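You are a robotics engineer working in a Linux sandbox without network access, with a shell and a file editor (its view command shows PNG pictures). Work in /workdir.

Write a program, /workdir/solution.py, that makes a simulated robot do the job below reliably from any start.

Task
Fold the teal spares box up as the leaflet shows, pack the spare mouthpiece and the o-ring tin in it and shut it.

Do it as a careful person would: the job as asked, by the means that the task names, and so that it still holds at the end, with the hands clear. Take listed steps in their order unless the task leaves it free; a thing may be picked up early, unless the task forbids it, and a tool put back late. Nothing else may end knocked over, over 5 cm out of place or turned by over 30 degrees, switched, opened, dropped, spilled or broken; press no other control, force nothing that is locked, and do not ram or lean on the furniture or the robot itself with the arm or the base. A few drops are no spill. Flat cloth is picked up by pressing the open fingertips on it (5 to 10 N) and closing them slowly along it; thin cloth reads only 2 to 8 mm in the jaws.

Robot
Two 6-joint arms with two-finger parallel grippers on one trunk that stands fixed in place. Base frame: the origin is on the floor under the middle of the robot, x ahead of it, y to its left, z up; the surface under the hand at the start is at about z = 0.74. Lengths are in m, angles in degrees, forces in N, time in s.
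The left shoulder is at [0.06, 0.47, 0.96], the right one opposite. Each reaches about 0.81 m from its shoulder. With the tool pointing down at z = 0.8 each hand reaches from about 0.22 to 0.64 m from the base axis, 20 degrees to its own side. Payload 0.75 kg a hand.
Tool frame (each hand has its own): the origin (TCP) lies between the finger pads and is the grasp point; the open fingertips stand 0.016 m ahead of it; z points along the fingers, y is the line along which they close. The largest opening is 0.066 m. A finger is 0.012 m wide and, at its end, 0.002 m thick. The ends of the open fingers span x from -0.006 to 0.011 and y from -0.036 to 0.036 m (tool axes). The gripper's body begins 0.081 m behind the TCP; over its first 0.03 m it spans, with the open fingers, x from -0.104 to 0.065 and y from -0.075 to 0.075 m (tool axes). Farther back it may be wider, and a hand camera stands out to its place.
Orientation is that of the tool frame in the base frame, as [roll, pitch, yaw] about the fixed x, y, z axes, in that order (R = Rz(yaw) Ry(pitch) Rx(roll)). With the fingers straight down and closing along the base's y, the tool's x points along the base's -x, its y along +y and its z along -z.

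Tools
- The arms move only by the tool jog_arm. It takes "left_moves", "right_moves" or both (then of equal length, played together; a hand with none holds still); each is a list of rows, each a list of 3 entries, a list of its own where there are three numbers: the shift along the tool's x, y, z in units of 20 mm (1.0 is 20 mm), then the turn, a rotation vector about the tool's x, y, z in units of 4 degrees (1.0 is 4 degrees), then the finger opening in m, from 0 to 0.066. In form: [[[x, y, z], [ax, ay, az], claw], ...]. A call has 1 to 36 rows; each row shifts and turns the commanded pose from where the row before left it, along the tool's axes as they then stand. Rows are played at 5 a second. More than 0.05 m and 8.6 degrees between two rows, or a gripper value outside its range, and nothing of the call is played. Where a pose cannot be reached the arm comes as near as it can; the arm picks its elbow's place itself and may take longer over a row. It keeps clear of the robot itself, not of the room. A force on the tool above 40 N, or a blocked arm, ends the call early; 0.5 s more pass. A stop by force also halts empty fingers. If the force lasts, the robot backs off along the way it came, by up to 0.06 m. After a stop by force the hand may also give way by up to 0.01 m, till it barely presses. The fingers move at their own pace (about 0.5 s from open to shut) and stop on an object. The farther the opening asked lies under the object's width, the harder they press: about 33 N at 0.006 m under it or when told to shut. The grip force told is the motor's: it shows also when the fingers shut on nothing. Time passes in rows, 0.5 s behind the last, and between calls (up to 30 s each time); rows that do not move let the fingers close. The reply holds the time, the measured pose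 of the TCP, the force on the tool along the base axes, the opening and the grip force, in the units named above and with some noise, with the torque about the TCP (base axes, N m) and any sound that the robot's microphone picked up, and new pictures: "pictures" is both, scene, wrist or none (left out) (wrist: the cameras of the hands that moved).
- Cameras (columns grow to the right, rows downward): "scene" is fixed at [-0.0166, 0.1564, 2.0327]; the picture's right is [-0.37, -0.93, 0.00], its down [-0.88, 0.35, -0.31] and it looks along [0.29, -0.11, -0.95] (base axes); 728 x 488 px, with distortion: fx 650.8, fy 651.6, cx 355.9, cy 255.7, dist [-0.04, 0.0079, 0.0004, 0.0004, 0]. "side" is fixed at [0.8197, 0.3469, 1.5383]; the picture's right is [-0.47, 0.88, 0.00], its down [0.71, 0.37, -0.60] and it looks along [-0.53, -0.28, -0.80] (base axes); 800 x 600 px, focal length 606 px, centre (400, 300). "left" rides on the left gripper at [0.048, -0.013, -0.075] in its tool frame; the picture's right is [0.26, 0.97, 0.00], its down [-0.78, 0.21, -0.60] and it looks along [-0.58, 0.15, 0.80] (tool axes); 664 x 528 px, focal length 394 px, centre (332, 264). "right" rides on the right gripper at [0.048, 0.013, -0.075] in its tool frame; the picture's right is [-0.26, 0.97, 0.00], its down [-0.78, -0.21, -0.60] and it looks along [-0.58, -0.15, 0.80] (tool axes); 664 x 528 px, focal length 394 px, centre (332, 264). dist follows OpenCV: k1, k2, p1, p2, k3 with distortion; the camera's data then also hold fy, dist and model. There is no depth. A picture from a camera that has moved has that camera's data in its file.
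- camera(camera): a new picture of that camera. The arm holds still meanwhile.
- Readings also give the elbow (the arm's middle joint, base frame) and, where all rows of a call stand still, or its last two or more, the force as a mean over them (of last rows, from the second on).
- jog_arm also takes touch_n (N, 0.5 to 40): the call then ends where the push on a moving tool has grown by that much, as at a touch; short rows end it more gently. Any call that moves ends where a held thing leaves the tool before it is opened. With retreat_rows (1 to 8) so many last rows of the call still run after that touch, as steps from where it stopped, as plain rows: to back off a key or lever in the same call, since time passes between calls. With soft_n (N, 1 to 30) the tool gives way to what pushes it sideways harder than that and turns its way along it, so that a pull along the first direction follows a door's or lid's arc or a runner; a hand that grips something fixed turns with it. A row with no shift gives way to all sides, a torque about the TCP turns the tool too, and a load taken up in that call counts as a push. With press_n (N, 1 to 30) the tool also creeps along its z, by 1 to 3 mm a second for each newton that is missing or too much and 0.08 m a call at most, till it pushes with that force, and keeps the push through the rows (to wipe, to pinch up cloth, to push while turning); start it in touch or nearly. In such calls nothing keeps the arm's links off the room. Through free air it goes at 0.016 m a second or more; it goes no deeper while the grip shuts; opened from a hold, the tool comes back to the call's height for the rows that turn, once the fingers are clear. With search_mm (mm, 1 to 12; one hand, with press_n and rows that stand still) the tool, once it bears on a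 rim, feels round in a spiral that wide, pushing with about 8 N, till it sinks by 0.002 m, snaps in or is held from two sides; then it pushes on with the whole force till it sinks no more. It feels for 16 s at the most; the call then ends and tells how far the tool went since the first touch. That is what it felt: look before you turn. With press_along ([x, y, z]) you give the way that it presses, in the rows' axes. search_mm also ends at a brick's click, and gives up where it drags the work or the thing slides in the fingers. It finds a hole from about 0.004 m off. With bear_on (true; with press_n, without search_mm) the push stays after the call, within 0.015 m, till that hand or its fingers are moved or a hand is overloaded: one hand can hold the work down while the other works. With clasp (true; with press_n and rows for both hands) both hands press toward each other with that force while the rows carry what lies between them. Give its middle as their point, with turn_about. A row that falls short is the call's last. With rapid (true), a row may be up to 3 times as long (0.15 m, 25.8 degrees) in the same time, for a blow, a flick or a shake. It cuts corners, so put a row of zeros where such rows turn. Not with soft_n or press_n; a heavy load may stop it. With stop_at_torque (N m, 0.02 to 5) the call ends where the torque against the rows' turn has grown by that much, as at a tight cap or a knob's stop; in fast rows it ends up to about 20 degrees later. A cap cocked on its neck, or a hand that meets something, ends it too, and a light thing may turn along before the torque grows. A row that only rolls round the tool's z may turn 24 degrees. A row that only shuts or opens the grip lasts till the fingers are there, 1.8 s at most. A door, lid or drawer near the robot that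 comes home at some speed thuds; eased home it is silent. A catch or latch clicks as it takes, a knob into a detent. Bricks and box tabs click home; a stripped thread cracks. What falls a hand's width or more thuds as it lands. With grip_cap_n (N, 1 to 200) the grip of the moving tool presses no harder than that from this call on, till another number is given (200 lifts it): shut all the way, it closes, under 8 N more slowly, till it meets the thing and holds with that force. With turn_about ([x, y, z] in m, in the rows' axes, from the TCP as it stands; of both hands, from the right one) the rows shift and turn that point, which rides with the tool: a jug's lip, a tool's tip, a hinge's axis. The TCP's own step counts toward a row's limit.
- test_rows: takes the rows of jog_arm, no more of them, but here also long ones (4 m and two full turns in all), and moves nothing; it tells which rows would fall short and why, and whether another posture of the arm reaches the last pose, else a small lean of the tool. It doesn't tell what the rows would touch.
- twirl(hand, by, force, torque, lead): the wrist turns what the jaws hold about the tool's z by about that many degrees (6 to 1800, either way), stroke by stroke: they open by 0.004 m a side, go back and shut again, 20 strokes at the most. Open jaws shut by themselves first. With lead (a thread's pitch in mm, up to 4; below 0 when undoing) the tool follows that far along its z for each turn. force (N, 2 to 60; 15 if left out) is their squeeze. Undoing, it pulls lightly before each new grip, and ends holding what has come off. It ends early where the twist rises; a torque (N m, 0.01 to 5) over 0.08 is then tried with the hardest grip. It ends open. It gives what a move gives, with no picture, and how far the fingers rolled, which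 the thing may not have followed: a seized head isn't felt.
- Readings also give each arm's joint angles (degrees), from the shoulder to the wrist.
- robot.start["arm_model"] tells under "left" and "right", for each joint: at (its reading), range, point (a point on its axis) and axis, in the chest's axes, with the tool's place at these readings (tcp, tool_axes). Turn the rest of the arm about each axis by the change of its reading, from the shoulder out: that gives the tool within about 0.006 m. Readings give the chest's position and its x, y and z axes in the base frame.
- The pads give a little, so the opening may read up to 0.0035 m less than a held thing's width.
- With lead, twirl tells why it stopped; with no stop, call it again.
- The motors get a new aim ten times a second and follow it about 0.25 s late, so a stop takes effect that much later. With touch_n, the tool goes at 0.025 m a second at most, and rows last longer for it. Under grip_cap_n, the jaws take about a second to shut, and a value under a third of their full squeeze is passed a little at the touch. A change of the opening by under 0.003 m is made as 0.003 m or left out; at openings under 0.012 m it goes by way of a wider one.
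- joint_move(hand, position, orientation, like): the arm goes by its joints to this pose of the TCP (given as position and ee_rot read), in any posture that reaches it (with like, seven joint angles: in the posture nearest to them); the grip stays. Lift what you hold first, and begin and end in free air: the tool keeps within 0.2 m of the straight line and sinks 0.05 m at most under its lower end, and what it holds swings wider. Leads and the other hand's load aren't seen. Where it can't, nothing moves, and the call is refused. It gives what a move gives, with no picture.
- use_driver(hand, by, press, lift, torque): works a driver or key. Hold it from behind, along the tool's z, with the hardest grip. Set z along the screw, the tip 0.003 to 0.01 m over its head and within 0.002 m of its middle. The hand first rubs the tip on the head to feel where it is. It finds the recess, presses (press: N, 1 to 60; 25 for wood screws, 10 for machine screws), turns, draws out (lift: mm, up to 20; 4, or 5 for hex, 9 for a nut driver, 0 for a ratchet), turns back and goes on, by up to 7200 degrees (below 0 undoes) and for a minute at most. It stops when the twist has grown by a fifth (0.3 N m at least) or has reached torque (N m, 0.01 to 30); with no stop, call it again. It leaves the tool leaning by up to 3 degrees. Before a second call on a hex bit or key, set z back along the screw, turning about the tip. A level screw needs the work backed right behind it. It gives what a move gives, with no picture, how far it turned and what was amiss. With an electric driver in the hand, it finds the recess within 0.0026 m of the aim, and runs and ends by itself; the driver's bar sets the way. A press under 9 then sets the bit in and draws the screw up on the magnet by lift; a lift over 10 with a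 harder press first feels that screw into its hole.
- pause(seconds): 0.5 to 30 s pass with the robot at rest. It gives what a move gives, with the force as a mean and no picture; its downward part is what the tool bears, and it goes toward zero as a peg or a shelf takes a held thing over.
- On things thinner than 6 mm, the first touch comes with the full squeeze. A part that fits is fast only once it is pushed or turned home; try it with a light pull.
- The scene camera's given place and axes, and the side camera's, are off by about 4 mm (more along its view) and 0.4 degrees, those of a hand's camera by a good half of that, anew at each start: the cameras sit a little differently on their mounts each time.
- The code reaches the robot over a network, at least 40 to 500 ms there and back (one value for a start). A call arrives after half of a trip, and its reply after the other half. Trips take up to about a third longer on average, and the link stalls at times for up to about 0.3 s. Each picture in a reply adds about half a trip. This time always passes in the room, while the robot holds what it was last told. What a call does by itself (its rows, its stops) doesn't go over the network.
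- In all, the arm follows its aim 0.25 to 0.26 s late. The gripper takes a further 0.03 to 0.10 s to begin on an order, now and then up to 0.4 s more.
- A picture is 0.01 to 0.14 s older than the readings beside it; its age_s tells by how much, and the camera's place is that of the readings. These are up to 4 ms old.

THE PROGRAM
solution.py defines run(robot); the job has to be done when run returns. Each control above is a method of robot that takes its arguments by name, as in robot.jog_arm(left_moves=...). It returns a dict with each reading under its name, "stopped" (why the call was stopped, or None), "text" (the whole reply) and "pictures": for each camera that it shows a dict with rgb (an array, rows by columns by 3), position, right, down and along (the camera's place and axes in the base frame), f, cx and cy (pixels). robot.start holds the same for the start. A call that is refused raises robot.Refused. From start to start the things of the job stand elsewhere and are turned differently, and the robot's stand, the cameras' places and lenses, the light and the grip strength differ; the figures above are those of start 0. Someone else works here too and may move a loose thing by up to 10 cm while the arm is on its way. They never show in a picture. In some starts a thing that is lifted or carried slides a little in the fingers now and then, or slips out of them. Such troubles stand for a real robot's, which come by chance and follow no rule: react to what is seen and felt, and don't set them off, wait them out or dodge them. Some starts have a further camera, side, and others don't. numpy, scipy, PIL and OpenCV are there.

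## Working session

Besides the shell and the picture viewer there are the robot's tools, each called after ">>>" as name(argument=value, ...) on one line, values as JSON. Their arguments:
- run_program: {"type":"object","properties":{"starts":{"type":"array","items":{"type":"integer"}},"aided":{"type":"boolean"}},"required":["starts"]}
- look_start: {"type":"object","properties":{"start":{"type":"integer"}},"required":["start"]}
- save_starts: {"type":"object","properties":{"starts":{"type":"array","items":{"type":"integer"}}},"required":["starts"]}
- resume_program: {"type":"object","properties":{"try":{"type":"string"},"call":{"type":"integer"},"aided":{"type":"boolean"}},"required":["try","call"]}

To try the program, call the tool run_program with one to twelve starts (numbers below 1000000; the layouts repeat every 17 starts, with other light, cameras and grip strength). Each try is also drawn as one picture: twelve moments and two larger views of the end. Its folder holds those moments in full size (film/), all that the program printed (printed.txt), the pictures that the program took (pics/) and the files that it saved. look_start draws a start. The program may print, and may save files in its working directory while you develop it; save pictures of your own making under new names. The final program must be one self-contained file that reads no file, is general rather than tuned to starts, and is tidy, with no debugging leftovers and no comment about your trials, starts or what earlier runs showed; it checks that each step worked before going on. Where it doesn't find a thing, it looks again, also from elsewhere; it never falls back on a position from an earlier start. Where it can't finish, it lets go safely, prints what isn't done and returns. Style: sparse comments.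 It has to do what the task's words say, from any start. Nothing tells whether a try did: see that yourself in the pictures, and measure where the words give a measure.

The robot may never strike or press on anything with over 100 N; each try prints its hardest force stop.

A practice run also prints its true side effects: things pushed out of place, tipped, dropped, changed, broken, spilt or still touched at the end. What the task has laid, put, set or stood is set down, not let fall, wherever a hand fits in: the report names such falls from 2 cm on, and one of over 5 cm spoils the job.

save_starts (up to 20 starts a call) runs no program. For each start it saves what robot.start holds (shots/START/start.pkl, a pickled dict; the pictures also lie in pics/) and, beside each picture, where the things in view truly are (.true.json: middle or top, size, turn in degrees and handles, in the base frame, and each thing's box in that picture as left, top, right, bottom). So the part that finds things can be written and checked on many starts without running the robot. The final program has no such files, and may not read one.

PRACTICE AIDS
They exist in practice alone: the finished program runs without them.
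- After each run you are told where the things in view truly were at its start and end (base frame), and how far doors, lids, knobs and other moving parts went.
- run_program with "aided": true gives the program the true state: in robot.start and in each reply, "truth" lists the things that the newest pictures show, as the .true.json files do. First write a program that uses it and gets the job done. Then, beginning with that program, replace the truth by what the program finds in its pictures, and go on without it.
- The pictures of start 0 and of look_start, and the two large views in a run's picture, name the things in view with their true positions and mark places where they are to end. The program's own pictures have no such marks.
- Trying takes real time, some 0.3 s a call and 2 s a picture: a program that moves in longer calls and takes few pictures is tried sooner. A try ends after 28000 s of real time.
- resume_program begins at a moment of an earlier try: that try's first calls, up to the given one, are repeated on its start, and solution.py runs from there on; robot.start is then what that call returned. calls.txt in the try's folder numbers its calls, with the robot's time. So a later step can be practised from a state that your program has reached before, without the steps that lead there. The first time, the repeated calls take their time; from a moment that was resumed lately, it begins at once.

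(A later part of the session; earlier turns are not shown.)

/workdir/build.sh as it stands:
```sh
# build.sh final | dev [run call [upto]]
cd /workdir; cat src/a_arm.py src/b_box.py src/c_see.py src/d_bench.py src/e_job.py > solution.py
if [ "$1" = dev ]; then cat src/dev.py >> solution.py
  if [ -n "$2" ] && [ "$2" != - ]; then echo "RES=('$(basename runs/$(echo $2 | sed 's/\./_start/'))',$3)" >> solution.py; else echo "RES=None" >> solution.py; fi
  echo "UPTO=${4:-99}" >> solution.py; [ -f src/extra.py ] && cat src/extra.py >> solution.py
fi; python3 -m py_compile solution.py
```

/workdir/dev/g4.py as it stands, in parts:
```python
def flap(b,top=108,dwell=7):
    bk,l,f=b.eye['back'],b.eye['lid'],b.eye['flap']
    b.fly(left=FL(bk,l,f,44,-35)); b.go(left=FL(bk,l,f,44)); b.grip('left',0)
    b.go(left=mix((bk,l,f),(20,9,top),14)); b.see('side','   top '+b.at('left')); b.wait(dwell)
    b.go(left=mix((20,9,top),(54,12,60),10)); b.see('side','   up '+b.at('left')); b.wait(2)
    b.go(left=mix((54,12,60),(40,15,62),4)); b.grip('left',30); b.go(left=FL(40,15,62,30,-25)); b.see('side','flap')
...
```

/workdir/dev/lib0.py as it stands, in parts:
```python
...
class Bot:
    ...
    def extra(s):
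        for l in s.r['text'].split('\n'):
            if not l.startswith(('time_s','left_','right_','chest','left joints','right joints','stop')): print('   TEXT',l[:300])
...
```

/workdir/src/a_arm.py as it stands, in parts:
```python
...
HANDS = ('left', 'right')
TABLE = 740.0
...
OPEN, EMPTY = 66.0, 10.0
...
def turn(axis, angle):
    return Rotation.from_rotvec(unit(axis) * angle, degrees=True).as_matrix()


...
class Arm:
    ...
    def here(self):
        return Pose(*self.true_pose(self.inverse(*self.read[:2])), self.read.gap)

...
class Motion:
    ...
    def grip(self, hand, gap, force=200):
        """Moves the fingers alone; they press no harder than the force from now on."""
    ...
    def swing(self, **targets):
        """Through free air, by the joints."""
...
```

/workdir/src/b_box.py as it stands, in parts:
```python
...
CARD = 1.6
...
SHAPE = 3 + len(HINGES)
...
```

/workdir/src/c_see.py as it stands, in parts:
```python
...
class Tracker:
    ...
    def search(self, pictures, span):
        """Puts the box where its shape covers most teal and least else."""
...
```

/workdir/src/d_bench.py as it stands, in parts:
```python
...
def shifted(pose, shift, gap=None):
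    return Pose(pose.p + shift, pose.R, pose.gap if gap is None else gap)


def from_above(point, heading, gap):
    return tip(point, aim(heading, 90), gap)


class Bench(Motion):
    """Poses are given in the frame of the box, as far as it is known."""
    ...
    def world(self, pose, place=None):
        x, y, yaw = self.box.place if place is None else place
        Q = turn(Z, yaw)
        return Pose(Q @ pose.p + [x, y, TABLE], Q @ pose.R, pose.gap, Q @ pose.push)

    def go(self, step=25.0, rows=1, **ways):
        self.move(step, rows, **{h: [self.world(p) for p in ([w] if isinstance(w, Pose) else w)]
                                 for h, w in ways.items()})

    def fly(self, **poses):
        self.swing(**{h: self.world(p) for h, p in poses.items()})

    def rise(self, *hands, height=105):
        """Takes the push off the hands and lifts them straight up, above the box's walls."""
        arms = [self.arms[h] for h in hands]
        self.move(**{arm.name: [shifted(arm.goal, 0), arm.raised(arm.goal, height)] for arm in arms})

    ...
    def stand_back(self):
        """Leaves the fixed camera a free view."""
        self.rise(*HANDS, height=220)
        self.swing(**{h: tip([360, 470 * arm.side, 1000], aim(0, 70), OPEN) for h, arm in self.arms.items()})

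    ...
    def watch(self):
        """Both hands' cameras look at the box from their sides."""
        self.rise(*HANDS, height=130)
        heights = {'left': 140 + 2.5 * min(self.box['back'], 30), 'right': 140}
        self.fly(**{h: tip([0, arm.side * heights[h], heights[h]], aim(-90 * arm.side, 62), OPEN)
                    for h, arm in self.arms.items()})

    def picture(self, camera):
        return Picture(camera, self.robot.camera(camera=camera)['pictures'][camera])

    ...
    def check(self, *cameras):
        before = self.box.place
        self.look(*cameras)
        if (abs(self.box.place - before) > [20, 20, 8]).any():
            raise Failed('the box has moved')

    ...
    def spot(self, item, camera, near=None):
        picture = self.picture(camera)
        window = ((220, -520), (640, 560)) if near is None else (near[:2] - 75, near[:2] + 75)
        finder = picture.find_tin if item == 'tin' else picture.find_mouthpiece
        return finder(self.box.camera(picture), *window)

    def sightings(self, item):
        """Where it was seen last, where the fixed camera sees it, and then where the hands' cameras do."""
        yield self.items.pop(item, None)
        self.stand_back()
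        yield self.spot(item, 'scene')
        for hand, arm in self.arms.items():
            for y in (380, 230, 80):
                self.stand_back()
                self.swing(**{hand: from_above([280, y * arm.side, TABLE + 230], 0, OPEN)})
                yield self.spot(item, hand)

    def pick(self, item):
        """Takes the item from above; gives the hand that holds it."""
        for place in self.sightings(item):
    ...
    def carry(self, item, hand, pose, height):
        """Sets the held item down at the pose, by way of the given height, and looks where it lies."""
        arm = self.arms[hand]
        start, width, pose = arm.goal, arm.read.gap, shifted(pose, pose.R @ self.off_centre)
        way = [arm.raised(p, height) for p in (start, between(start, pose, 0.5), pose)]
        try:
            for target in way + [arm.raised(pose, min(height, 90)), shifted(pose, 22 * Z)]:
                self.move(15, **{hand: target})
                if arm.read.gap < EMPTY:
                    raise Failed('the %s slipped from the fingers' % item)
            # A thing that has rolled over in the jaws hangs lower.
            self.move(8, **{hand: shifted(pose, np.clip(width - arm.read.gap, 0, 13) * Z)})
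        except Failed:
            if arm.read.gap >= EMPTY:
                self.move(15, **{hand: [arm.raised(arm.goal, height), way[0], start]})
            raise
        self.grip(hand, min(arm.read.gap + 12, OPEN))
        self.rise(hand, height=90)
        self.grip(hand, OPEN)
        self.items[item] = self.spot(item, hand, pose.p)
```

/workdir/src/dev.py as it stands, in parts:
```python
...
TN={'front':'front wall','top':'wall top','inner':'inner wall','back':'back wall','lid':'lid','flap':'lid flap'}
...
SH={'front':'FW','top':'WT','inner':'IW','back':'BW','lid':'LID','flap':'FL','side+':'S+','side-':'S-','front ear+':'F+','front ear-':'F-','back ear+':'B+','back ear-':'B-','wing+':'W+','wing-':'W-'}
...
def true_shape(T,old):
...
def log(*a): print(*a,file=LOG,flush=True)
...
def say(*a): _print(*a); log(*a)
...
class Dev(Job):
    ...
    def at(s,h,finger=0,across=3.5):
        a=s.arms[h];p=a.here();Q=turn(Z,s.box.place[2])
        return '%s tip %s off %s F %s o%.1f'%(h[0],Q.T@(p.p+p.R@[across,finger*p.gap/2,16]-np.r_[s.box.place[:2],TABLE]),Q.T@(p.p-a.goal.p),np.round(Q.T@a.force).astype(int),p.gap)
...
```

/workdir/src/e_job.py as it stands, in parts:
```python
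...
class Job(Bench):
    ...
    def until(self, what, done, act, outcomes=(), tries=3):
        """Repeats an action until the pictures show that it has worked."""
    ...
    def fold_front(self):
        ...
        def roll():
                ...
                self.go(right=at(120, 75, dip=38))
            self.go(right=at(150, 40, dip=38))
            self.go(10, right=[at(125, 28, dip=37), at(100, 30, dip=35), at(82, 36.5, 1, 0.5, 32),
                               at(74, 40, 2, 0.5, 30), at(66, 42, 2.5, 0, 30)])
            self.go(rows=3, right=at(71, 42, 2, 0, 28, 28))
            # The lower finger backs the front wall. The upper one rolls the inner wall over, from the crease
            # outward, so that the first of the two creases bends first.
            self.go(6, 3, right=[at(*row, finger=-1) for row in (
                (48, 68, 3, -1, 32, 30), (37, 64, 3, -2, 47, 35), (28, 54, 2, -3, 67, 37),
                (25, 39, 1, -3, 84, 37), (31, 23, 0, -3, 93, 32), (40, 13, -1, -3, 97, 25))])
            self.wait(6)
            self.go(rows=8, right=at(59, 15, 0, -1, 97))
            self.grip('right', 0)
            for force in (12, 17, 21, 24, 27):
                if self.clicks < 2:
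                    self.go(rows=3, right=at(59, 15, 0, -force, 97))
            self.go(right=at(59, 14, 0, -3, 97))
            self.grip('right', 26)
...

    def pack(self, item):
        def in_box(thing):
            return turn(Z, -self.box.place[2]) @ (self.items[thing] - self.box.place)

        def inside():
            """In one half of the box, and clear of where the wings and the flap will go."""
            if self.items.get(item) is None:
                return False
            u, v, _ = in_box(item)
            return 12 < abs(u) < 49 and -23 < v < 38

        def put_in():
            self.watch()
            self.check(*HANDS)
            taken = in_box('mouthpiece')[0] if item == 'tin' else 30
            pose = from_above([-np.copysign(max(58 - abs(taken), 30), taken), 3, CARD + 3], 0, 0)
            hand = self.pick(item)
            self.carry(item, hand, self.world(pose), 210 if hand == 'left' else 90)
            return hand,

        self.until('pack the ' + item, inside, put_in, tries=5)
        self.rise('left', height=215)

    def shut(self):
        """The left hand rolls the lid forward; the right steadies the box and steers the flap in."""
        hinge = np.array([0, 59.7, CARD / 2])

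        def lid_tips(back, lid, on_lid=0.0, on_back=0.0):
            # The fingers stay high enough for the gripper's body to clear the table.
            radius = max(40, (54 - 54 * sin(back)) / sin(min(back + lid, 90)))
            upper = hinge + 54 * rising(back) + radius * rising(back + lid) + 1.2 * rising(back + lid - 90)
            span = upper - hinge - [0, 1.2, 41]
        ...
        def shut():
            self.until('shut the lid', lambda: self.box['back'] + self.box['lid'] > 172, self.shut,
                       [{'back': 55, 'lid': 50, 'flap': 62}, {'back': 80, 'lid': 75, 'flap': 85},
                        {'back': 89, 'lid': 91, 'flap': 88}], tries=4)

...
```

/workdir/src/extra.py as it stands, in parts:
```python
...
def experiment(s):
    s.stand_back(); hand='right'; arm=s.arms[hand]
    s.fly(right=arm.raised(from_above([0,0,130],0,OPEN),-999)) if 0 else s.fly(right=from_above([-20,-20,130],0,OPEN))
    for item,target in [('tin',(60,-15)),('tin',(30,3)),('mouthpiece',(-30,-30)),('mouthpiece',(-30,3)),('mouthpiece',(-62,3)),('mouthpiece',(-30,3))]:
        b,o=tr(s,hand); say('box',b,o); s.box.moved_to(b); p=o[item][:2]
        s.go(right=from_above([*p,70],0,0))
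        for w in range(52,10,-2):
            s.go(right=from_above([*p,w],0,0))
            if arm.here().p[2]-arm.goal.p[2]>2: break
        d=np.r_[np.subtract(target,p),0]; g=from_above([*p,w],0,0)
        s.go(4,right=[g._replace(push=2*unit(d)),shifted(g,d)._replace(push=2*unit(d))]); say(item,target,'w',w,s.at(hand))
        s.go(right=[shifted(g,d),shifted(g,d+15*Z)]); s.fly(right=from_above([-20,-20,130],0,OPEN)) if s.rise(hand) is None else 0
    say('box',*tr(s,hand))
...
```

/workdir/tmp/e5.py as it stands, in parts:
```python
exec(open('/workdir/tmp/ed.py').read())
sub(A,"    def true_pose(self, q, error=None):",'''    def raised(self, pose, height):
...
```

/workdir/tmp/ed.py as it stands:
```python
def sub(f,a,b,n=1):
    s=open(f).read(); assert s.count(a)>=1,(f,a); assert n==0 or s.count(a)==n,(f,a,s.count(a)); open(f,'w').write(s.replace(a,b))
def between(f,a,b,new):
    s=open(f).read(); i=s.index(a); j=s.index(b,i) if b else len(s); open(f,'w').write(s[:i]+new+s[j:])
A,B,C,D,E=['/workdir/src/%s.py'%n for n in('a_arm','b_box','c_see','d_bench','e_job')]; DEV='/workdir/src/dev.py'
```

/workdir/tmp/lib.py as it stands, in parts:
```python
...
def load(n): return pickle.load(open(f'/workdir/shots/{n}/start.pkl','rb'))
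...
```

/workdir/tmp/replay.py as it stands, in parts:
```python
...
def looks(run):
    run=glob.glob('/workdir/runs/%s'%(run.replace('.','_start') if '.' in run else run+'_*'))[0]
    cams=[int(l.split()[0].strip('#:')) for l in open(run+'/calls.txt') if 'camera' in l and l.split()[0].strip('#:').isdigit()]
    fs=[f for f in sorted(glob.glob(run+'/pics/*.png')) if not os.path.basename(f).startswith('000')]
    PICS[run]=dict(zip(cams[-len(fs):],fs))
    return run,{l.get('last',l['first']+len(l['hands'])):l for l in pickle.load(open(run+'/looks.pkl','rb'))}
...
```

>>> resume_program(try="053_start1", call=445, aided=true)

```text
start 1: the program ran to its end; ended at 1137 s after 77 calls; force stops 0; side effects: none; picture: runs/060_start1/film.png
truly, at the start (base frame, m): teal spares box middle [0.298, 0.014, 0.741], turned 23.0 degrees; spare mouthpiece middle [0.315, 0.303, 0.749], turned 6.0 degrees; teal spares box inside top [0.297, 0.015, 0.742], turned 23.0 degrees; o-ring tin middle [0.345, -0.227, 0.748], turned -112.0 degrees; teal spares box inner wall middle [0.355, -0.119, 0.741], turned to -0.0 degrees (shut 90.0, open 0.0); teal spares box wall top middle [0.344, -0.092, 0.741], turned to -0.0 degrees (shut 90.0, open 0.0); teal spares box front wall middle [0.332, -0.065, 0.741], turned to -0.0 degrees (shut 90.0, open 0.0); teal spares box right back ear middle [0.362, 0.136, 0.741], turned to 0.0 degrees (shut 90.0, open 0.0); teal spares box right lid wing middle [0.318, 0.212, 0.741], turned to 0.0 degrees (shut 90.0, open 0.0); teal spares box back wall middle [0.263, 0.094, 0.741], turned to -0.0 degrees (shut 90.0, open 0.0); teal spares box lid middle [0.23, 0.17, 0.741], turned to -0.0 degrees (shut 90.0, open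 0.0); teal spares box left front ear middle [0.233, -0.108, 0.741], turned to -0.0 degrees (shut 90.0, open 0.0); teal spares box right front ear middle [0.431, -0.022, 0.741], turned to -0.0 degrees (shut 90.0, open 0.0); teal spares box right side middle [0.397, 0.057, 0.741], turned to -0.0 degrees (shut 90.0, open 0.0); teal spares box lid flap middle [0.199, 0.243, 0.741], turned to -0.0 degrees (shut 90.0, open 0.0); teal spares box left side middle [0.198, -0.028, 0.741], turned to -0.0 degrees (shut 90.0, open 0.0)
truly, at the end (base frame, m): teal spares box middle [0.348, -0.009, 0.741], turned -1.0 degrees; spare mouthpiece middle [0.307, -0.002, 0.763], turned 0.0 degrees; teal spares box inside top [0.348, -0.008, 0.742], turned -1.0 degrees; o-ring tin middle [0.376, -0.007, 0.75], turned -113.0 degrees; teal spares box wall top middle [0.347, -0.067, 0.795], turned to 91.4 degrees (shut 90.0, open 0.0); teal spares box inner wall middle [0.347, -0.064, 0.768], turned to 87.8 degrees (shut 90.0, open 0.0); teal spares box front wall middle [0.347, -0.069, 0.768], turned to 89.5 degrees (shut 90.0, open 0.0); teal spares box left front ear middle [0.295, -0.066, 0.768], turned to 89.6 degrees (shut 90.0, open 0.0); teal spares box left side middle [0.267, -0.008, 0.768], turned to 89.9 degrees (shut 90.0, open 0.0); teal spares box right front ear middle [0.399, -0.068, 0.768], turned to 89.6 degrees (shut 90.0, open 0.0); teal spares box left back ear middle [0.297, 0.049, 0.768], turned to 88.8 degrees (shut 90.0, open 0.0); teal spares box right side middle [0.429, -0.011, 0.768], turned to 90.0 degrees (shut 90.0, open 0.0); teal spares box right back ear middle [0.401, 0.047, 0.768], turned to 88.9 degrees (shut 90.0, open 0.0); teal spares box back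 wall middle [0.35, 0.076, 0.75], turned to 18.8 degrees (shut 90.0, open 0.0); teal spares box left lid wing middle [0.273, 0.129, 0.815], turned to 90.4 degrees (shut 90.0, open 0.0); teal spares box lid middle [0.351, 0.14, 0.799], turned to 27.6 degrees (shut 90.0, open 0.0)
truly, parts that move: teal spares box inner wall turns from 90 (shut) to 0 (open) degrees: -0 at the start, -0 to 87.8 on the way, 87.8 at the end; teal spares box wall top turns from 90 (shut) to 0 (open) degrees: -0 at the start, -0 to 91.4 on the way, 91.4 at the end; teal spares box front wall turns from 90 (shut) to 0 (open) degrees: -0 at the start, -0 to 89.5 on the way, 89.5 at the end; teal spares box right back ear turns from 90 (shut) to 0 (open) degrees: 0 at the start, 0 to 88.9 on the way, 88.9 at the end; teal spares box right lid wing turns from 90 (shut) to 0 (open) degrees: 0 at the start, 0 to 90 on the way, 90 at the end; teal spares box back wall turns from 90 (shut) to 0 (open) degrees: -0 at the start, -0 to 18.8 on the way, 18.8 at the end; teal spares box lid turns from 90 (shut) to 0 (open) degrees: -0 at the start, -0 to 27.6 on the way, 27.6 at the end; teal spares box left front ear turns from 90 (shut) to 0 (open) degrees: -0 at the start, -0 to 89.6 on the way, 89.6 at the end
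box [348.   -9.4  -1. ] {'mouthpiece': array([-41.1,   5.6,  51. ,  -3. ]), 'tin': array([  19. ,    2.7,   19. , -113. ])}
tin (60, -15) w 52 r tip [ 71.8 -21.8  53.6] off [11.6 -6.8  1.6] F [-5 -6  1] o0.0
box [348.   -9.4  -1. ] {'mouthpiece': array([-41.1,   5.6,  51. ,  -3. ]), 'tin': array([  19. ,    2.7,   19. , -113. ])}
tin (30, 3) w 14 r tip [39.9  0.8 17.3] off [ 9.7 -2.3  3.3] F [-4 -5  1] o0.0
box [348.   -9.4  -1. ] {'mouthpiece': array([-41.1,   5.6,  51. ,  -3. ]), 'tin': array([  28. ,    2.9,   19. , -113. ])}
mouthpiece (-30, -30) w 52 r tip [-24.7 -34.9  47.7] off [ 5.2 -4.7 -4.3] F [ 3  5 -1] o0.0
box [348.   -9.4  -1. ] {'mouthpiece': array([-41.1,   5.6,  51. ,  -3. ]), 'tin': array([  28. ,    2.9,   19. , -113. ])}
mouthpiece (-30, 3) w 42 r tip [-19.1   0.8  45.8] off [10.7 -2.4  3.8] F [-4 -4  2] o0.0
box [348.   -9.4  -1. ] {'mouthpiece': array([-41.1,   6.6,  51. ,   0. ]), 'tin': array([  28. ,    2.9,   19. , -113. ])}
mouthpiece (-62, 3) w 52 r tip [-70.3   6.9  50. ] off [-8.2  4.  -2. ] F [ 4  6 -2] o0.0
box [348.   -9.4  -1. ] {'mouthpiece': array([-41.1,   6.6,  51. ,   0. ]), 'tin': array([  28. ,    2.9,   19. , -113. ])}
mouthpiece (-30, 3) w 52 r tip [-20.1  -2.   53.1] off [ 9.7 -5.   1.1] F [-3 -5  1] o0.0
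box [348.   -9.4  -1. ] {'mouthpiece': array([-41.1,   6.6,  51. ,   0. ]), 'tin': array([  28. ,    2.9,   19. , -113. ])}
The box is folded, packed and shut.
retries: ['lift a side wall x2', 'latch the front wall x2'] calls 522 pics 14 real 135s cpu 1s 07:03:42
```

```bash
cd /workdir; python3 - <<'E'
exec(open('/workdir/tmp/ed.py').read())
X='/workdir/src/extra.py'
between(X,"        s.go(right=from_above([*p,70],0,0))","        d=np.r_",'''        s.go(right=from_above([*p,70],0,0)); s.go(3,right=from_above([*p,58],0,0)); free=arm.here().p[2]-arm.goal.p[2]; L=[]
        for w in range(55,9,-3):
            s.go(right=from_above([*p,w],0,0)); L.append(arm.here().p[2]-arm.goal.p[2]-free)
            if L[-1]>3: break
        say(np.round(L).astype(int))
''')
sub(X,"[('tin',(60,-15)),('tin',(30,3)),('mouthpiece',(-30,-30)),('mouthpiece',(-30,3)),('mouthpiece',(-62,3)),('mouthpiece',(-30,3))]","[('tin',(60,-30)),('tin',(30,3)),('mouthpiece',(-20,5)),('mouthpiece',(-30,-30)),('mouthpiece',(-30,3)),('mouthpiece',(-58,3)),('mouthpiece',(-30,3))]")
sub(X,"say('box',b,o)","say('box',b,*o.values())")
E
sh build.sh dev 053.1 445
```

```text
(no output)
```

>>> resume_program(try="053_start1", call=445, aided=true)

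```text
start 1: the program ran to its end; ended at 1238 s after 155 calls; force stops 0; side effects: none; picture: runs/061_start1/film.png
truly, at the start (base frame, m): teal spares box middle [0.298, 0.014, 0.741], turned 23.0 degrees; spare mouthpiece middle [0.315, 0.303, 0.749], turned 6.0 degrees; teal spares box inside top [0.297, 0.015, 0.742], turned 23.0 degrees; o-ring tin middle [0.345, -0.227, 0.748], turned -112.0 degrees; teal spares box inner wall middle [0.355, -0.119, 0.741], turned to -0.0 degrees (shut 90.0, open 0.0); teal spares box wall top middle [0.344, -0.092, 0.741], turned to -0.0 degrees (shut 90.0, open 0.0); teal spares box front wall middle [0.332, -0.065, 0.741], turned to -0.0 degrees (shut 90.0, open 0.0); teal spares box right back ear middle [0.362, 0.136, 0.741], turned to 0.0 degrees (shut 90.0, open 0.0); teal spares box right lid wing middle [0.318, 0.212, 0.741], turned to 0.0 degrees (shut 90.0, open 0.0); teal spares box back wall middle [0.263, 0.094, 0.741], turned to -0.0 degrees (shut 90.0, open 0.0); teal spares box lid middle [0.23, 0.17, 0.741], turned to -0.0 degrees (shut 90.0, open 0.0); teal spares box left front ear middle [0.233, -0.108, 0.741], turned to -0.0 degrees (shut 90.0, open 0.0); teal spares box right front ear middle [0.431, -0.022, 0.741], turned to -0.0 degrees (shut 90.0, open 0.0); teal spares box right side middle [0.397, 0.057, 0.741], turned to -0.0 degrees (shut 90.0, open 0.0); teal spares box lid flap middle [0.199, 0.243, 0.741], turned to -0.0 degrees (shut 90.0, open 0.0); teal spares box left side middle [0.198, -0.028, 0.741], turned to -0.0 degrees (shut 90.0, open 0.0)
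truly, at the end (base frame, m): teal spares box middle [0.341, 0.063, 0.741], turned -11.0 degrees; spare mouthpiece middle [0.304, 0.045, 0.751], turned 85.0 degrees; teal spares box inside top [0.341, 0.064, 0.742], turned -11.0 degrees; o-ring tin middle [0.366, 0.065, 0.75], turned -123.0 degrees; teal spares box wall top middle [0.33, 0.006, 0.795], turned to 91.4 degrees (shut 90.0, open 0.0); teal spares box inner wall middle [0.331, 0.009, 0.768], turned to 87.8 degrees (shut 90.0, open 0.0); teal spares box front wall middle [0.33, 0.004, 0.768], turned to 89.5 degrees (shut 90.0, open 0.0); teal spares box left front ear middle [0.28, 0.016, 0.768], turned to 89.6 degrees (shut 90.0, open 0.0); teal spares box right front ear middle [0.381, -0.003, 0.768], turned to 89.6 degrees (shut 90.0, open 0.0); teal spares box left side middle [0.262, 0.078, 0.768], turned to 89.9 degrees (shut 90.0, open 0.0); teal spares box left back ear middle [0.301, 0.13, 0.768], turned to 88.8 degrees (shut 90.0, open 0.0); teal spares box right side middle [0.421, 0.048, 0.768], turned to 89.9 degrees (shut 90.0, open 0.0); teal spares box right back ear middle [0.403, 0.11, 0.768], turned to 88.8 degrees (shut 90.0, open 0.0); teal spares box back wall middle [0.357, 0.147, 0.75], turned to 18.7 degrees (shut 90.0, open 0.0); teal spares box left lid wing middle [0.291, 0.213, 0.815], turned to 90.3 degrees (shut 90.0, open 0.0); teal spares box lid middle [0.369, 0.21, 0.799], turned to 27.5 degrees (shut 90.0, open 0.0)
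truly, parts that move: teal spares box inner wall turns from 90 (shut) to 0 (open) degrees: -0 at the start, -0 to 87.8 on the way, 87.8 at the end; teal spares box wall top turns from 90 (shut) to 0 (open) degrees: -0 at the start, -0 to 91.4 on the way, 91.4 at the end; teal spares box front wall turns from 90 (shut) to 0 (open) degrees: -0 at the start, -0 to 89.5 on the way, 89.5 at the end; teal spares box right back ear turns from 90 (shut) to 0 (open) degrees: 0 at the start, 0 to 88.9 on the way, 88.8 at the end; teal spares box right lid wing turns from 90 (shut) to 0 (open) degrees: 0 at the start, 0 to 90 on the way, 90 at the end; teal spares box back wall turns from 90 (shut) to 0 (open) degrees: -0 at the start, -0 to 18.8 on the way, 18.7 at the end; teal spares box lid turns from 90 (shut) to 0 (open) degrees: -0 at the start, -0 to 27.6 on the way, 27.5 at the end; teal spares box left front ear turns from 90 (shut) to 0 (open) degrees: -0 at the start, -0 to 89.6 on the way, 89.6 at the end
box [348.   -9.4  -1. ] [-41.1   5.6  51.   -3. ] [  19.     2.7   19.  -113. ]
[1 0 2 1 1 2 2 1 1 2 1 0 1 0 3 5]
tin (60, -30) w 10 r tip [ 66.6 -28.9  16.8] off [6.4 0.8 6.8] F [3 6 3] o0.0
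box [355.  -14.5  -1.7] [-42.2   6.2  51.   -3. ] [  55.6  -21.9   19.  -115. ]
[ 0  0  0  0  1  0  1  1  1  1  0 -1 -1 -2  1  4]
tin (30, 3) w 10 r tip [25.  11.  17.5] off [-5.   7.7  7.5] F [-2 -7  4] o0.0
box [355.  -14.4  -1.7] [-42.2   6.1  51.   -3. ] [  24.8    6.1   19.  -114. ]
[0 0 1 2 2 2 5]
mouthpiece (-20, 5) w 37 r tip [-11.3   5.5  45.8] off [8.5 0.2 8.8] F [-4 -5  4] o0.0
box [355.  -14.4  -1.7] [-42.2   6.1  51.   -4. ] [  24.8    6.1   19.  -114. ]
[0 0 1 1 1 2 4]
mouthpiece (-30, -30) w 37 r tip [-24.6 -35.   34.4] off [ 5.5 -4.8 -2.6] F [ 2  4 -1] o0.0
box [357.3  -9.3  -2.6] [-33.2 -25.2  20.   93. ] [  24.4    6.4   19.  -115. ]
[ 0  1  0  1  0  0  0  1  1  1  1 -1 -1  0  2  5]
mouthpiece (-30, 3) w 10 r tip [-30.    8.3  18.4] off [-0.1  5.   8.4] F [-1 -7  4] o0.0
box [360.9  14.8  -3.7] [-33.4 -25.   20.   92. ] [  24.7    6.8   19.  -116. ]
[-1 -1 -1 -1 -2 -1 -1 -1 -1 -2 -1 -1 -1 -2  0  2]
mouthpiece (-58, 3) w 10 r tip [-64.1   8.4  19. ] off [-6.1  5.2  9. ] F [-1 -7  4] o0.0
box [335.8  45.7  -6.2] [-33.3 -25.4  20.   89. ] [  24.7    6.    19.  -118. ]
[ 1  0  0 -1  0  0  0  1 -1 -2  0  0  0  1  1  4]
mouthpiece (-30, 3) w 10 r tip [-33.5   6.7  19.4] off [-3.5  3.4  9.4] F [-3 -8  1] o0.0
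box [341.2  63.2 -10.7] {'mouthpiece': array([-33.2, -24.8,  20. ,  85. ]), 'tin': array([  24. ,    6.4,   19. , -123. ])}
The box is folded, packed and shut.
retries: ['lift a side wall x2', 'latch the front wall x2'] calls 600 pics 16 real 233s cpu 2s 07:07:25
```

```bash
cd /workdir
python3 - <<'E'
exec(open('/workdir/tmp/ed.py').read())
between(E,"    def pack(self, item):","    def shut(self):",'''    def in_box(self, item):
        """The item's u and v; infinite if it has been lost from sight."""
        if self.items.get(item) is None:
            return np.full(2, np.inf)
        return (turn(Z, -self.box.place[2]) @ (self.items[item] - self.box.place))[:2]

    def nudge(self, item):
        """Slides a thing that has fallen against a wall away from it; the jaws close along that wall."""
        u, v = self.in_box(item)
        if abs(u) - 52 > -24 - v:
            pose, shift = from_above([np.clip(u, -62, 62), np.clip(v, -7, 10), 9], 0, 56), -np.sign(u) * 25 * X
        else:
            pose, shift = from_above([np.clip(u, -32, 32), max(v, -37), 9], 90, 56), 28 * Y
        self.fly(right=shifted(pose, 70 * Z))
        self.go(6, right=pose)
        width = self.grip('right', 0, 12)
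        self.go(4, right=[shifted(pose, way, 0) for way in (3 * Z, 3 * Z + shift, shift)])
        self.grip('right', min(width + 8, 56))
        self.rise('right')

    def pack(self, item):
        def inside():
            return (abs(self.in_box(item)) < [81, 50]).all()

        def clear():
            """Out of the way of the wings and the flap."""
            u, v = self.in_box(item)
            return abs(u) < 52 and v > -24

        def look_in():
            self.rise('right')
            self.fly(right=from_above([0, -10, 130], 0, OPEN))
            self.items[item] = self.spot(item, 'right', self.box.place)

        def put_in():
            self.watch()
            self.check(*HANDS)
            if self.tries:
                look_in()
                if inside():
                    return 'right',
                self.watch()
            taken = self.in_box('mouthpiece')[0] if item == 'tin' else 30
            pose = from_above([-np.copysign(np.clip(58 - abs(taken), 30, 48), taken), 3, CARD + 3], 0, 0)
            hand = self.pick(item)
            self.carry(item, hand, self.world(pose), 210 if hand == 'left' else 90)
            return hand,

        def make_room():
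            self.watch()
            look_in()
            if inside() and not clear():
                self.nudge(item)
                look_in()
            return 'right',

        self.until('pack the ' + item, inside, put_in, tries=6)
        try:
            self.until('move the %s off the wall' % item, clear, make_room, tries=4)
        except Failed as trouble:
            print('Going on: %s.' % trouble)
        self.rise('left', height=215)

''')
sub(D,"near[:2] - 75, near[:2] + 75","near[:2] - 100, near[:2] + 100")
sub(D,"""                self.stand_back()
                self.swing(**{hand: from_above([280, y * arm.side, TABLE + 230], 0, OPEN)})
                yield self.spot(item, hand)
""","""                self.swing(**{hand: from_above([280, y * arm.side, TABLE + 230], 0, OPEN)})
                place = self.spot(item, hand)
                self.stand_back()
                yield place
""")
sub(D,"""        self.stand_back()
        yield self.spot(item, 'scene')
        for hand, arm in self.arms.items():
            for y in (380, 230, 80):
""","""        self.stand_back()
        yield self.spot(item, 'scene')
        for hand, arm in self.arms.items():
            for y in (380, 230, 80):
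                self.stand_back()
""")
sub(D,"""        start, width, pose = arm.goal,""","""        self.items[item] = None
        start, width, pose = arm.goal,""")
E
cat > src/extra.py <<'E'
_go=Bench.go
def show(s,n):
    s.robot.T={}; s.picture('scene'); s.picture('right'); T=s.robot.T; t=true_shape(T,s.box.x[:SHAPE])
    say(n,'d',t[:3]-s.box.place,' '.join('%s%.0f'%(SH[h],T[TN[h]]['now']) for h in ('front','top','inner','front ear+','front ear-','side+','side-') if TN[h] in T),s.at('right',-1)[2:])
def go(s,*a,**k):
    f=sys._getframe(1)
    if f.f_code.co_name=='roll' and isinstance(k.get('right'),list) and len(k['right'])==6 and SPLIT and k['right'][0].gap>0:
        for p in k['right']: _go(s,*a,right=p); show(s,'  ')
        return
    _go(s,*a,**k)
    if f.f_code.co_name=='roll': show(s,f.f_lineno%100)
Bench.go=go
_until=Job.until
Job.until=lambda s,w,d,a,o=(),tries=3:_until(s,w,d,a,o,1)
Job.let_go=lambda s:None
SPLIT=0
E
sh build.sh dev 059.8 289 4
```

```text
(no output)
```

>>> resume_program(try="059_start8", call=289, aided=true)

```text
start 8: the program ran to its end; ended at 669 s after 55 calls; force stops 1, the hardest at 40 N; side effects: none; picture: runs/062_start8/film.png
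truly, at the start (base frame, m): teal spares box middle [0.478, -0.002, 0.741], turned -10.0 degrees; spare mouthpiece middle [0.455, 0.326, 0.749], turned 5.0 degrees; teal spares box inside top [0.478, 0.0, 0.742], turned -10.0 degrees; o-ring tin middle [0.46, -0.217, 0.748], turned -93.0 degrees; teal spares box left back ear middle [0.387, 0.102, 0.741], turned to 0.0 degrees (shut 90.0, open 0.0); teal spares box left lid wing middle [0.412, 0.185, 0.741], turned to 0.0 degrees (shut 90.0, open 0.0); teal spares box left side middle [0.371, 0.017, 0.741], turned to -0.0 degrees (shut 90.0, open 0.0); teal spares box left front ear middle [0.357, -0.068, 0.741], turned to -0.0 degrees (shut 90.0, open 0.0); teal spares box inner wall middle [0.453, -0.145, 0.741], turned to -0.0 degrees (shut 90.0, open 0.0); teal spares box wall top middle [0.458, -0.116, 0.741], turned to -0.0 degrees (shut 90.0, open 0.0); teal spares box back wall middle [0.493, 0.084, 0.741], turned to -0.0 degrees (shut 90.0, open 0.0); teal spares box lid middle [0.507, 0.166, 0.741], turned to -0.0 degrees (shut 90.0, open 0.0); teal spares box front wall middle [0.463, -0.087, 0.741], turned to -0.0 degrees (shut 90.0, open 0.0); teal spares box lid flap middle [0.521, 0.243, 0.741], turned to -0.0 degrees (shut 90.0, open 0.0); teal spares box right front ear middle [0.569, -0.105, 0.741], turned to -0.0 degrees (shut 90.0, open 0.0); teal spares box right lid wing middle [0.604, 0.152, 0.741], turned to 0.0 degrees (shut 90.0, open 0.0)
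truly, at the end (base frame, m): teal spares box middle [0.358, 0.002, 0.741], turned 5.0 degrees; spare mouthpiece middle [0.455, 0.326, 0.749], turned 5.0 degrees; teal spares box inside top [0.358, 0.004, 0.742], turned 5.0 degrees; o-ring tin middle [0.329, -0.277, 0.748], turned -94.0 degrees; teal spares box lid flap middle [0.336, 0.25, 0.741], turned to 0.0 degrees (shut 90.0, open 0.0); red hose middle [0.602, -0.473, 0.744]; blue hose middle [0.602, -0.355, 0.744]; teal spares box right lid wing middle [0.44, 0.183, 0.741], turned to 0.3 degrees (shut 90.0, open 0.0); teal spares box lid middle [0.343, 0.171, 0.741], turned to 0.0 degrees (shut 90.0, open 0.0); teal spares box left lid wing middle [0.245, 0.166, 0.741], turned to 0.4 degrees (shut 90.0, open 0.0); red hose plug middle [0.707, -0.441, 0.747], turned -90.0 degrees; red hose plug middle [0.707, -0.505, 0.747], turned -90.0 degrees; blue hose plug middle [0.707, -0.387, 0.747], turned -90.0 degrees; green hose plug middle [0.707, -0.559, 0.747], turned -90.0 degrees
truly, parts that move: teal spares box left back ear turns from 90 (shut) to 0 (open) degrees: 0 at the start, -24.7 to 150.2 on the way, 87.1 at the end; teal spares box left lid wing turns from 90 (shut) to 0 (open) degrees: 0 at the start, 0 to 0.4 on the way, 0.4 at the end; teal spares box left side turns from 90 (shut) to 0 (open) degrees: -0 at the start, -0 to 148 on the way, 71.3 at the end; teal spares box left front ear turns from 90 (shut) to 0 (open) degrees: -0 at the start, -24.8 to 172 on the way, 103.6 at the end; teal spares box inner wall turns from 90 (shut) to 0 (open) degrees: -0 at the start, -39.7 to 20.8 on the way, -17.1 at the end; teal spares box wall top turns from 90 (shut) to 0 (open) degrees: -0 at the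 start, -0.7 to 141.4 on the way, 81.2 at the end; teal spares box back wall turns from 90 (shut) to 0 (open) degrees: -0 at the start, -6.1 to 0.4 on the way, -0 at the end; teal spares box lid turns from 90 (shut) to 0 (open) degrees: -0 at the start, -0.3 to 4.2 on the way, 0 at the end
10 d [5.7 2.1 0.1] FW0 WT7 IW6 F+88 F-86 S+86 S-89 tip [   0.5 -179.2    4.8] off [0.4 0.8 0.8] F [-2 -2  2] o0.0
11 d [5.9 2.4 0.4] FW67 WT17 IW14 F+88 F-88 S+86 S-88 tip [  0.3 -78.5  87.4] off [ 0.2 -3.4 -2.4] F [-3 -3  1] o0.0
13 d [5.7 2.6 0.2] FW41 WT11 IW9 F+88 F-88 S+86 S-88 tip [   3.8 -122.5   73.3] off [ 3.5 -2.5 -1.6] F [ 3  1 -2] o0.0
14 d [5.8 2.8 0.3] FW31 WT9 IW8 F+88 F-88 S+86 S-88 tip [   3.8 -151.    39.2] off [ 3.7 -0.9 -0.6] F [1 1 1] o0.0
15 d [5.7 2.8 0.3] FW87 WT9 IW7 F+89 F-89 S+86 S-88 tip [  0.1 -63.6  41.8] off [ 0.   2.5 -0. ] F [-3 -3  3] o0.0
17 d [5.6 2.8 0.3] FW90 WT9 IW7 F+90 F-90 S+86 S-87 tip [  4.2 -72.2  40.5] off [ 4.  -1.1 -1.5] F [ 3  0 -3] o27.7
20 d [5.6 2.9 0.3] FW129 WT90 IW3 F+170 F-170 S+62 S-62 tip [ -2.6 -42.9  36.1] off [-3.2 21.2 21. ] F [-4  3 18] o25.5
24 d [5.5 2.9 0.4] FW117 WT118 IW-11 F+172 F-172 S+55 S-55 tip [ -2.8 -39.4  40.8] off [-3.6 24.1 25.7] F [ 3 11 11] o10.9
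28 d [5.3 2.6 0.5] FW117 WT122 IW-15 F+172 F-172 S+55 S-55 tip [ -2.6 -40.   40.7] off [-3.2 23.  25.6] F [ 2  9 30] o10.4
28 d [5.2 2.5 0.5] FW119 WT125 IW-20 F+172 F-172 S+56 S-56 tip [ -2.9 -39.3  39.4] off [-3.4 23.7 24.3] F [ 3  9 34] o10.6
28 d [5.2 2.4 0.5] FW122 WT141 IW-40 F+172 F-172 S+56 S-56 tip [ -2.9 -37.7  37.6] off [-3.4 25.1 22.6] F [ 5 13 36] o10.1
latch the front wall: stopped in row 3 (right hand): the force on the tool passed its limit at 40 N (the readings are from after the stop); the commanded pose is now the measured one
Looking again: the box was not recognised.
Stopped: could not latch the front wall. Not done: latch the front wall.
retries: ['slide the blank into reach x2', 'slide the blank into reach x3'] calls 344 pics 31 real 138s cpu 31s 07:25:22
```

```bash
cd /workdir; cat > tmp/pre.py <<'E'
import pickle,glob,re,numpy as np,sys
H=['front','top','inner','back','lid','flap','S+','F+','B+','W+','S-','F-','B-','W-']
for d in sorted(sum([glob.glob('/workdir/runs/%s_start*'%r) for r in sys.argv[1:]],[])):
    L={l['last']:l for l in pickle.load(open(d+'/looks.pkl','rb'))}; t=open(d+'/log.txt').read()
    g=lambda n,*k:' '.join('%.0f'%L[n]['true'][3+H.index(h)] for h in k)
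    s2=int(re.search(r'STEP 2 (\d+)',t).group(1)); s3=int(re.search(r'STEP 3 (\d+)',t).group(1)); n=int(re.search(r'#(\d+) roll',t).group(1))
    nx=min(k for k in L if k>n); e=L[n]['state']['box']['x'][3:17]
    print(d[-11:],'sides',g(s2,'S+','S-'),'| after ears',g(s3,'S+','S-','F+','F-','B+','B-'),'| pre',g(n,'S+','S-','F+','F-'),'est %.0f %.0f'%(e[6],e[10]),'| post',g(nx,'front','top','inner'))
E
python3 tmp/pre.py 053 059
```

```text
/053_start1 sides 88 89 | after ears 90 90 88 88 87 88 | pre 88 89 88 88 est 88 90 | post 90 87 92
053_start10 sides 87 89 | after ears 89 90 88 87 88 88 | pre 88 90 88 87 est 88 90 | post 90 87 92
053_start11 sides 88 87 | after ears 90 88 88 88 88 88 | pre 88 88 88 88 est 89 88 | post 90 87 93
053_start12 sides 87 89 | after ears 88 91 89 88 88 88 | pre 87 90 89 88 est 88 91 | post 90 88 92
053_start13 sides 88 89 | after ears 89 90 88 87 88 88 | pre 88 90 88 87 est 88 90 | post 90 88 91
053_start14 sides 89 87 | after ears 91 88 88 88 88 88 | pre 89 88 88 88 est 90 88 | post 90 88 92
/053_start2 sides 86 89 | after ears 88 90 88 88 89 88 | pre 87 90 88 88 est 87 90 | post 90 87 92
/053_start9 sides 87 89 | after ears 89 91 88 88 88 88 | pre 88 90 88 88 est 88 91 | post 90 87 92
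/059_start0 sides 88 88 | after ears 89 90 88 88 88 88 | pre 88 89 88 88 est 89 90 | post 90 87 92
059_start15 sides 87 88 | after ears 89 89 88 88 89 87 | pre 88 89 88 88 est 88 89 | post 90 87 92
059_start16 sides 78 89 | after ears 89 90 89 88 88 88 | pre 88 89 88 88 est 89 90 | post 90 88 91
/059_start3 sides 87 89 | after ears 89 90 88 88 88 88 | pre 88 90 88 88 est 88 90 | post 90 88 92
/059_start4 sides 86 89 | after ears 88 90 88 87 88 88 | pre 87 90 88 87 est 87 90 | post 90 87 92
/059_start5 sides 88 90 | after ears 89 91 88 88 88 88 | pre 88 90 88 88 est 89 91 | post 90 87 92
/059_start6 sides 88 87 | after ears 90 88 88 88 89 88 | pre 88 87 88 88 est 89 88 | post 90 88 91
/059_start7 sides 88 88 | after ears 89 90 89 88 88 88 | pre 88 89 89 88 est 88 90 | post 90 88 92
/059_start8 sides 86 88 | after ears 88 89 89 86 88 87 | pre 86 89 88 86 est 87 89 | post 75 83 -18
```

```bash
cd /workdir; python3 - <<'E'
exec(open('/workdir/tmp/ed.py').read())
sub(E,"""(48, 68, 3, -1, 32, 30), (37, 64, 3, -2, 47, 35), (28, 54, 2, -3, 67, 37),
                (25, 39, 1, -3, 84, 37), (31, 23, 0, -3, 93, 32), (40, 13, -1, -3, 97, 25))""","""(48, 68, 2, -1, 32, 30), (37, 64, 2, -2, 47, 35), (28, 54, 1, -3, 67, 37),
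                (25, 39, 0, -3, 84, 37), (31, 23, -0.5, -3, 93, 32), (40, 13, -1, -3, 97, 25))""")
sub('/workdir/src/extra.py','SPLIT=0','SPLIT=1')
sub('/workdir/src/extra.py',"    if f.f_code.co_name=='roll': show","    if f.f_code.co_name=='roll' and s.arms['right'].goal.p[1]>-110 and s.arms['right'].goal.p[2]<820: show")
E
sh build.sh dev 059.8 289 4
```

```text
(no output)
```

>>> resume_program(try="059_start8", call=289, aided=true)

```text
start 8: the program ran to its end; ended at 645 s after 66 calls; force stops 0; side effects: none; picture: runs/063_start8/film.png
truly, at the start (base frame, m): teal spares box middle [0.478, -0.002, 0.741], turned -10.0 degrees; spare mouthpiece middle [0.455, 0.326, 0.749], turned 5.0 degrees; teal spares box inside top [0.478, 0.0, 0.742], turned -10.0 degrees; o-ring tin middle [0.46, -0.217, 0.748], turned -93.0 degrees; teal spares box left back ear middle [0.387, 0.102, 0.741], turned to 0.0 degrees (shut 90.0, open 0.0); teal spares box left lid wing middle [0.412, 0.185, 0.741], turned to 0.0 degrees (shut 90.0, open 0.0); teal spares box left side middle [0.371, 0.017, 0.741], turned to -0.0 degrees (shut 90.0, open 0.0); teal spares box left front ear middle [0.357, -0.068, 0.741], turned to -0.0 degrees (shut 90.0, open 0.0); teal spares box inner wall middle [0.453, -0.145, 0.741], turned to -0.0 degrees (shut 90.0, open 0.0); teal spares box wall top middle [0.458, -0.116, 0.741], turned to -0.0 degrees (shut 90.0, open 0.0); teal spares box back wall middle [0.493, 0.084, 0.741], turned to -0.0 degrees (shut 90.0, open 0.0); teal spares box lid middle [0.507, 0.166, 0.741], turned to -0.0 degrees (shut 90.0, open 0.0); teal spares box front wall middle [0.463, -0.087, 0.741], turned to -0.0 degrees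 (shut 90.0, open 0.0); teal spares box lid flap middle [0.521, 0.243, 0.741], turned to -0.0 degrees (shut 90.0, open 0.0); teal spares box right front ear middle [0.569, -0.105, 0.741], turned to -0.0 degrees (shut 90.0, open 0.0); teal spares box right lid wing middle [0.604, 0.152, 0.741], turned to 0.0 degrees (shut 90.0, open 0.0)
truly, at the end (base frame, m): teal spares box middle [0.359, -0.002, 0.741], turned 5.0 degrees; spare mouthpiece middle [0.455, 0.326, 0.749], turned 5.0 degrees; teal spares box inside top [0.359, -0.001, 0.742], turned 5.0 degrees; o-ring tin middle [0.329, -0.277, 0.748], turned -94.0 degrees; teal spares box inner wall middle [0.364, -0.055, 0.826], turned to 6.6 degrees (shut 90.0, open 0.0); teal spares box wall top middle [0.364, -0.062, 0.797], turned to 8.2 degrees (shut 90.0, open 0.0); teal spares box front wall middle [0.364, -0.062, 0.768], turned to 89.1 degrees (shut 90.0, open 0.0); teal spares box lid middle [0.344, 0.167, 0.741], turned to 0.0 degrees (shut 90.0, open 0.0); teal spares box right back ear middle [0.423, 0.063, 0.779], turned to 87.4 degrees (shut 90.0, open 0.0); teal spares box left back ear middle [0.284, 0.05, 0.779], turned to 87.0 degrees (shut 90.0, open 0.0); teal spares box left front ear middle [0.295, -0.062, 0.779], turned to 95.7 degrees (shut 90.0, open 0.0); teal spares box right front ear middle [0.433, -0.05, 0.779], turned to 95.7 degrees (shut 90.0, open 0.0); teal spares box back wall middle [0.351, 0.085, 0.741], turned to -0.0 degrees (shut 90.0, open 0.0); teal spares box right lid wing middle [0.441, 0.179, 0.741], turned to 0.3 degrees (shut 90.0, open 0.0); teal spares box left lid wing middle [0.246, 0.162, 0.741], turned to 0.4 degrees (shut 90.0, open 0.0); teal spares box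 lid flap middle [0.337, 0.246, 0.741], turned to 0.0 degrees (shut 90.0, open 0.0)
truly, parts that move: teal spares box left back ear turns from 90 (shut) to 0 (open) degrees: 0 at the start, 0 to 87.1 on the way, 87 at the end; teal spares box left lid wing turns from 90 (shut) to 0 (open) degrees: 0 at the start, 0 to 0.4 on the way, 0.4 at the end; teal spares box left side turns from 90 (shut) to 0 (open) degrees: -0 at the start, -0 to 88.8 on the way, 59.6 at the end; teal spares box left front ear turns from 90 (shut) to 0 (open) degrees: -0 at the start, -0 to 163.9 on the way, 95.7 at the end; teal spares box inner wall turns from 90 (shut) to 0 (open) degrees: -0 at the start, -0 to 14 on the way, 6.6 at the end; teal spares box wall top turns from 90 (shut) to 0 (open) degrees: -0 at the start, -0 to 21.1 on the way, 8.2 at the end; teal spares box back wall turns from 90 (shut) to 0 (open) degrees: -0 at the start, -0 to 0.4 on the way, -0 at the end; teal spares box lid turns from 90 (shut) to 0 (open) degrees: -0 at the start, -0.5 to -0 on the way, 0 at the end
15 d [5.9 2.2 0.3] FW88 WT9 IW7 F+89 F-90 S+86 S-88 tip [ -0.9 -63.1  42.3] off [-0.9  3.   0.4] F [-2 -3  2] o0.0
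17 d [5.9 2.3 0.3] FW90 WT9 IW7 F+90 F-90 S+86 S-87 tip [  4.1 -72.7  40.4] off [ 4.  -1.6 -1.6] F [ 3  1 -2] o27.7
   d [5.7 2.5 0.3] FW96 WT16 IW11 F+123 F-122 S+80 S-80 tip [  2.2 -66.9  39.1] off [ 2.2 -2.7 -3.2] F [-1 -3 -2] o30.5
   d [5.7 2.4 0.3] FW107 WT14 IW10 F+135 F-136 S+71 S-71 tip [ -0.6 -63.1  38.9] off [-0.5 -0.6 -1.4] F [ 0 -2 -1] o34.7
   d [5.6 2.6 0.3] FW119 WT16 IW10 F+147 F-148 S+65 S-65 tip [ -1.2 -63.   38.6] off [-1.1 -0.5 -0.7] F [-3 -3  4] o38.1
   d [5.7 2.5 0.3] FW131 WT20 IW10 F+161 F-161 S+62 S-62 tip [ -0.7 -58.   40.3] off [-0.8  4.   5.6] F [-3 -3  8] o38.1
   d [5.8 2.6 0.3] FW142 WT10 IW8 F+158 F-158 S+44 S-45 tip [ -0.7 -50.   36.7] off [-1.  13.  12.8] F [-1  2 11] o33.3
   d [5.8 2.5 0.4] FW149 WT9 IW8 F+161 F-161 S+38 S-38 tip [  0.2 -64.9  16.5] off [ 0.2 -0.8  0.5] F [-3 -3  4] o23.8
24 d [5.8 2.7 0.4] FW115 WT8 IW7 F+128 F-128 S+49 S-48 tip [ -2.  -60.4  12. ] off [-1.8 -1.3 -3. ] F [ 2  4 -2] o0.0
28 d [5.5 2.8 0.3] FW119 WT16 IW14 F+140 F-140 S+56 S-56 tip [ -8.5 -64.8  -1.1] off [ -7.9  -5.6 -16.3] F [1 3 8] o0.0
28 d [5.5 2.8 0.3] FW119 WT16 IW14 F+140 F-140 S+56 S-56 tip [ -8.4 -64.9  -1.3] off [ -7.8  -5.7 -16.4] F [ 2  3 13] o0.0
28 d [5.5 2.8 0.3] FW119 WT16 IW14 F+140 F-140 S+56 S-56 tip [ -8.4 -64.9  -1.4] off [ -7.8  -5.7 -16.5] F [ 3  5 19] o0.0
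28 d [5.5 2.8 0.3] FW119 WT16 IW14 F+140 F-140 S+56 S-56 tip [ -8.3 -64.9  -1.4] off [ -7.7  -5.7 -16.5] F [ 2  2 24] o0.0
28 d [5.5 2.8 0.3] FW119 WT16 IW14 F+140 F-140 S+56 S-56 tip [ -8.3 -64.9  -1.5] off [ -7.7  -5.7 -16.6] F [ 4  4 28] o0.0
29 d [5.6 2.6 0.4] FW115 WT10 IW8 F+133 F-133 S+57 S-57 tip [ -2.7 -62.5   8.6] off [-2.5 -3.3 -5.5] F [-1  0 -2] o0.0
Stopped: could not latch the front wall. Not done: latch the front wall.
retries: ['slide the blank into reach x2', 'slide the blank into reach x3'] calls 355 pics 36 real 150s cpu 18s 07:29:41
```

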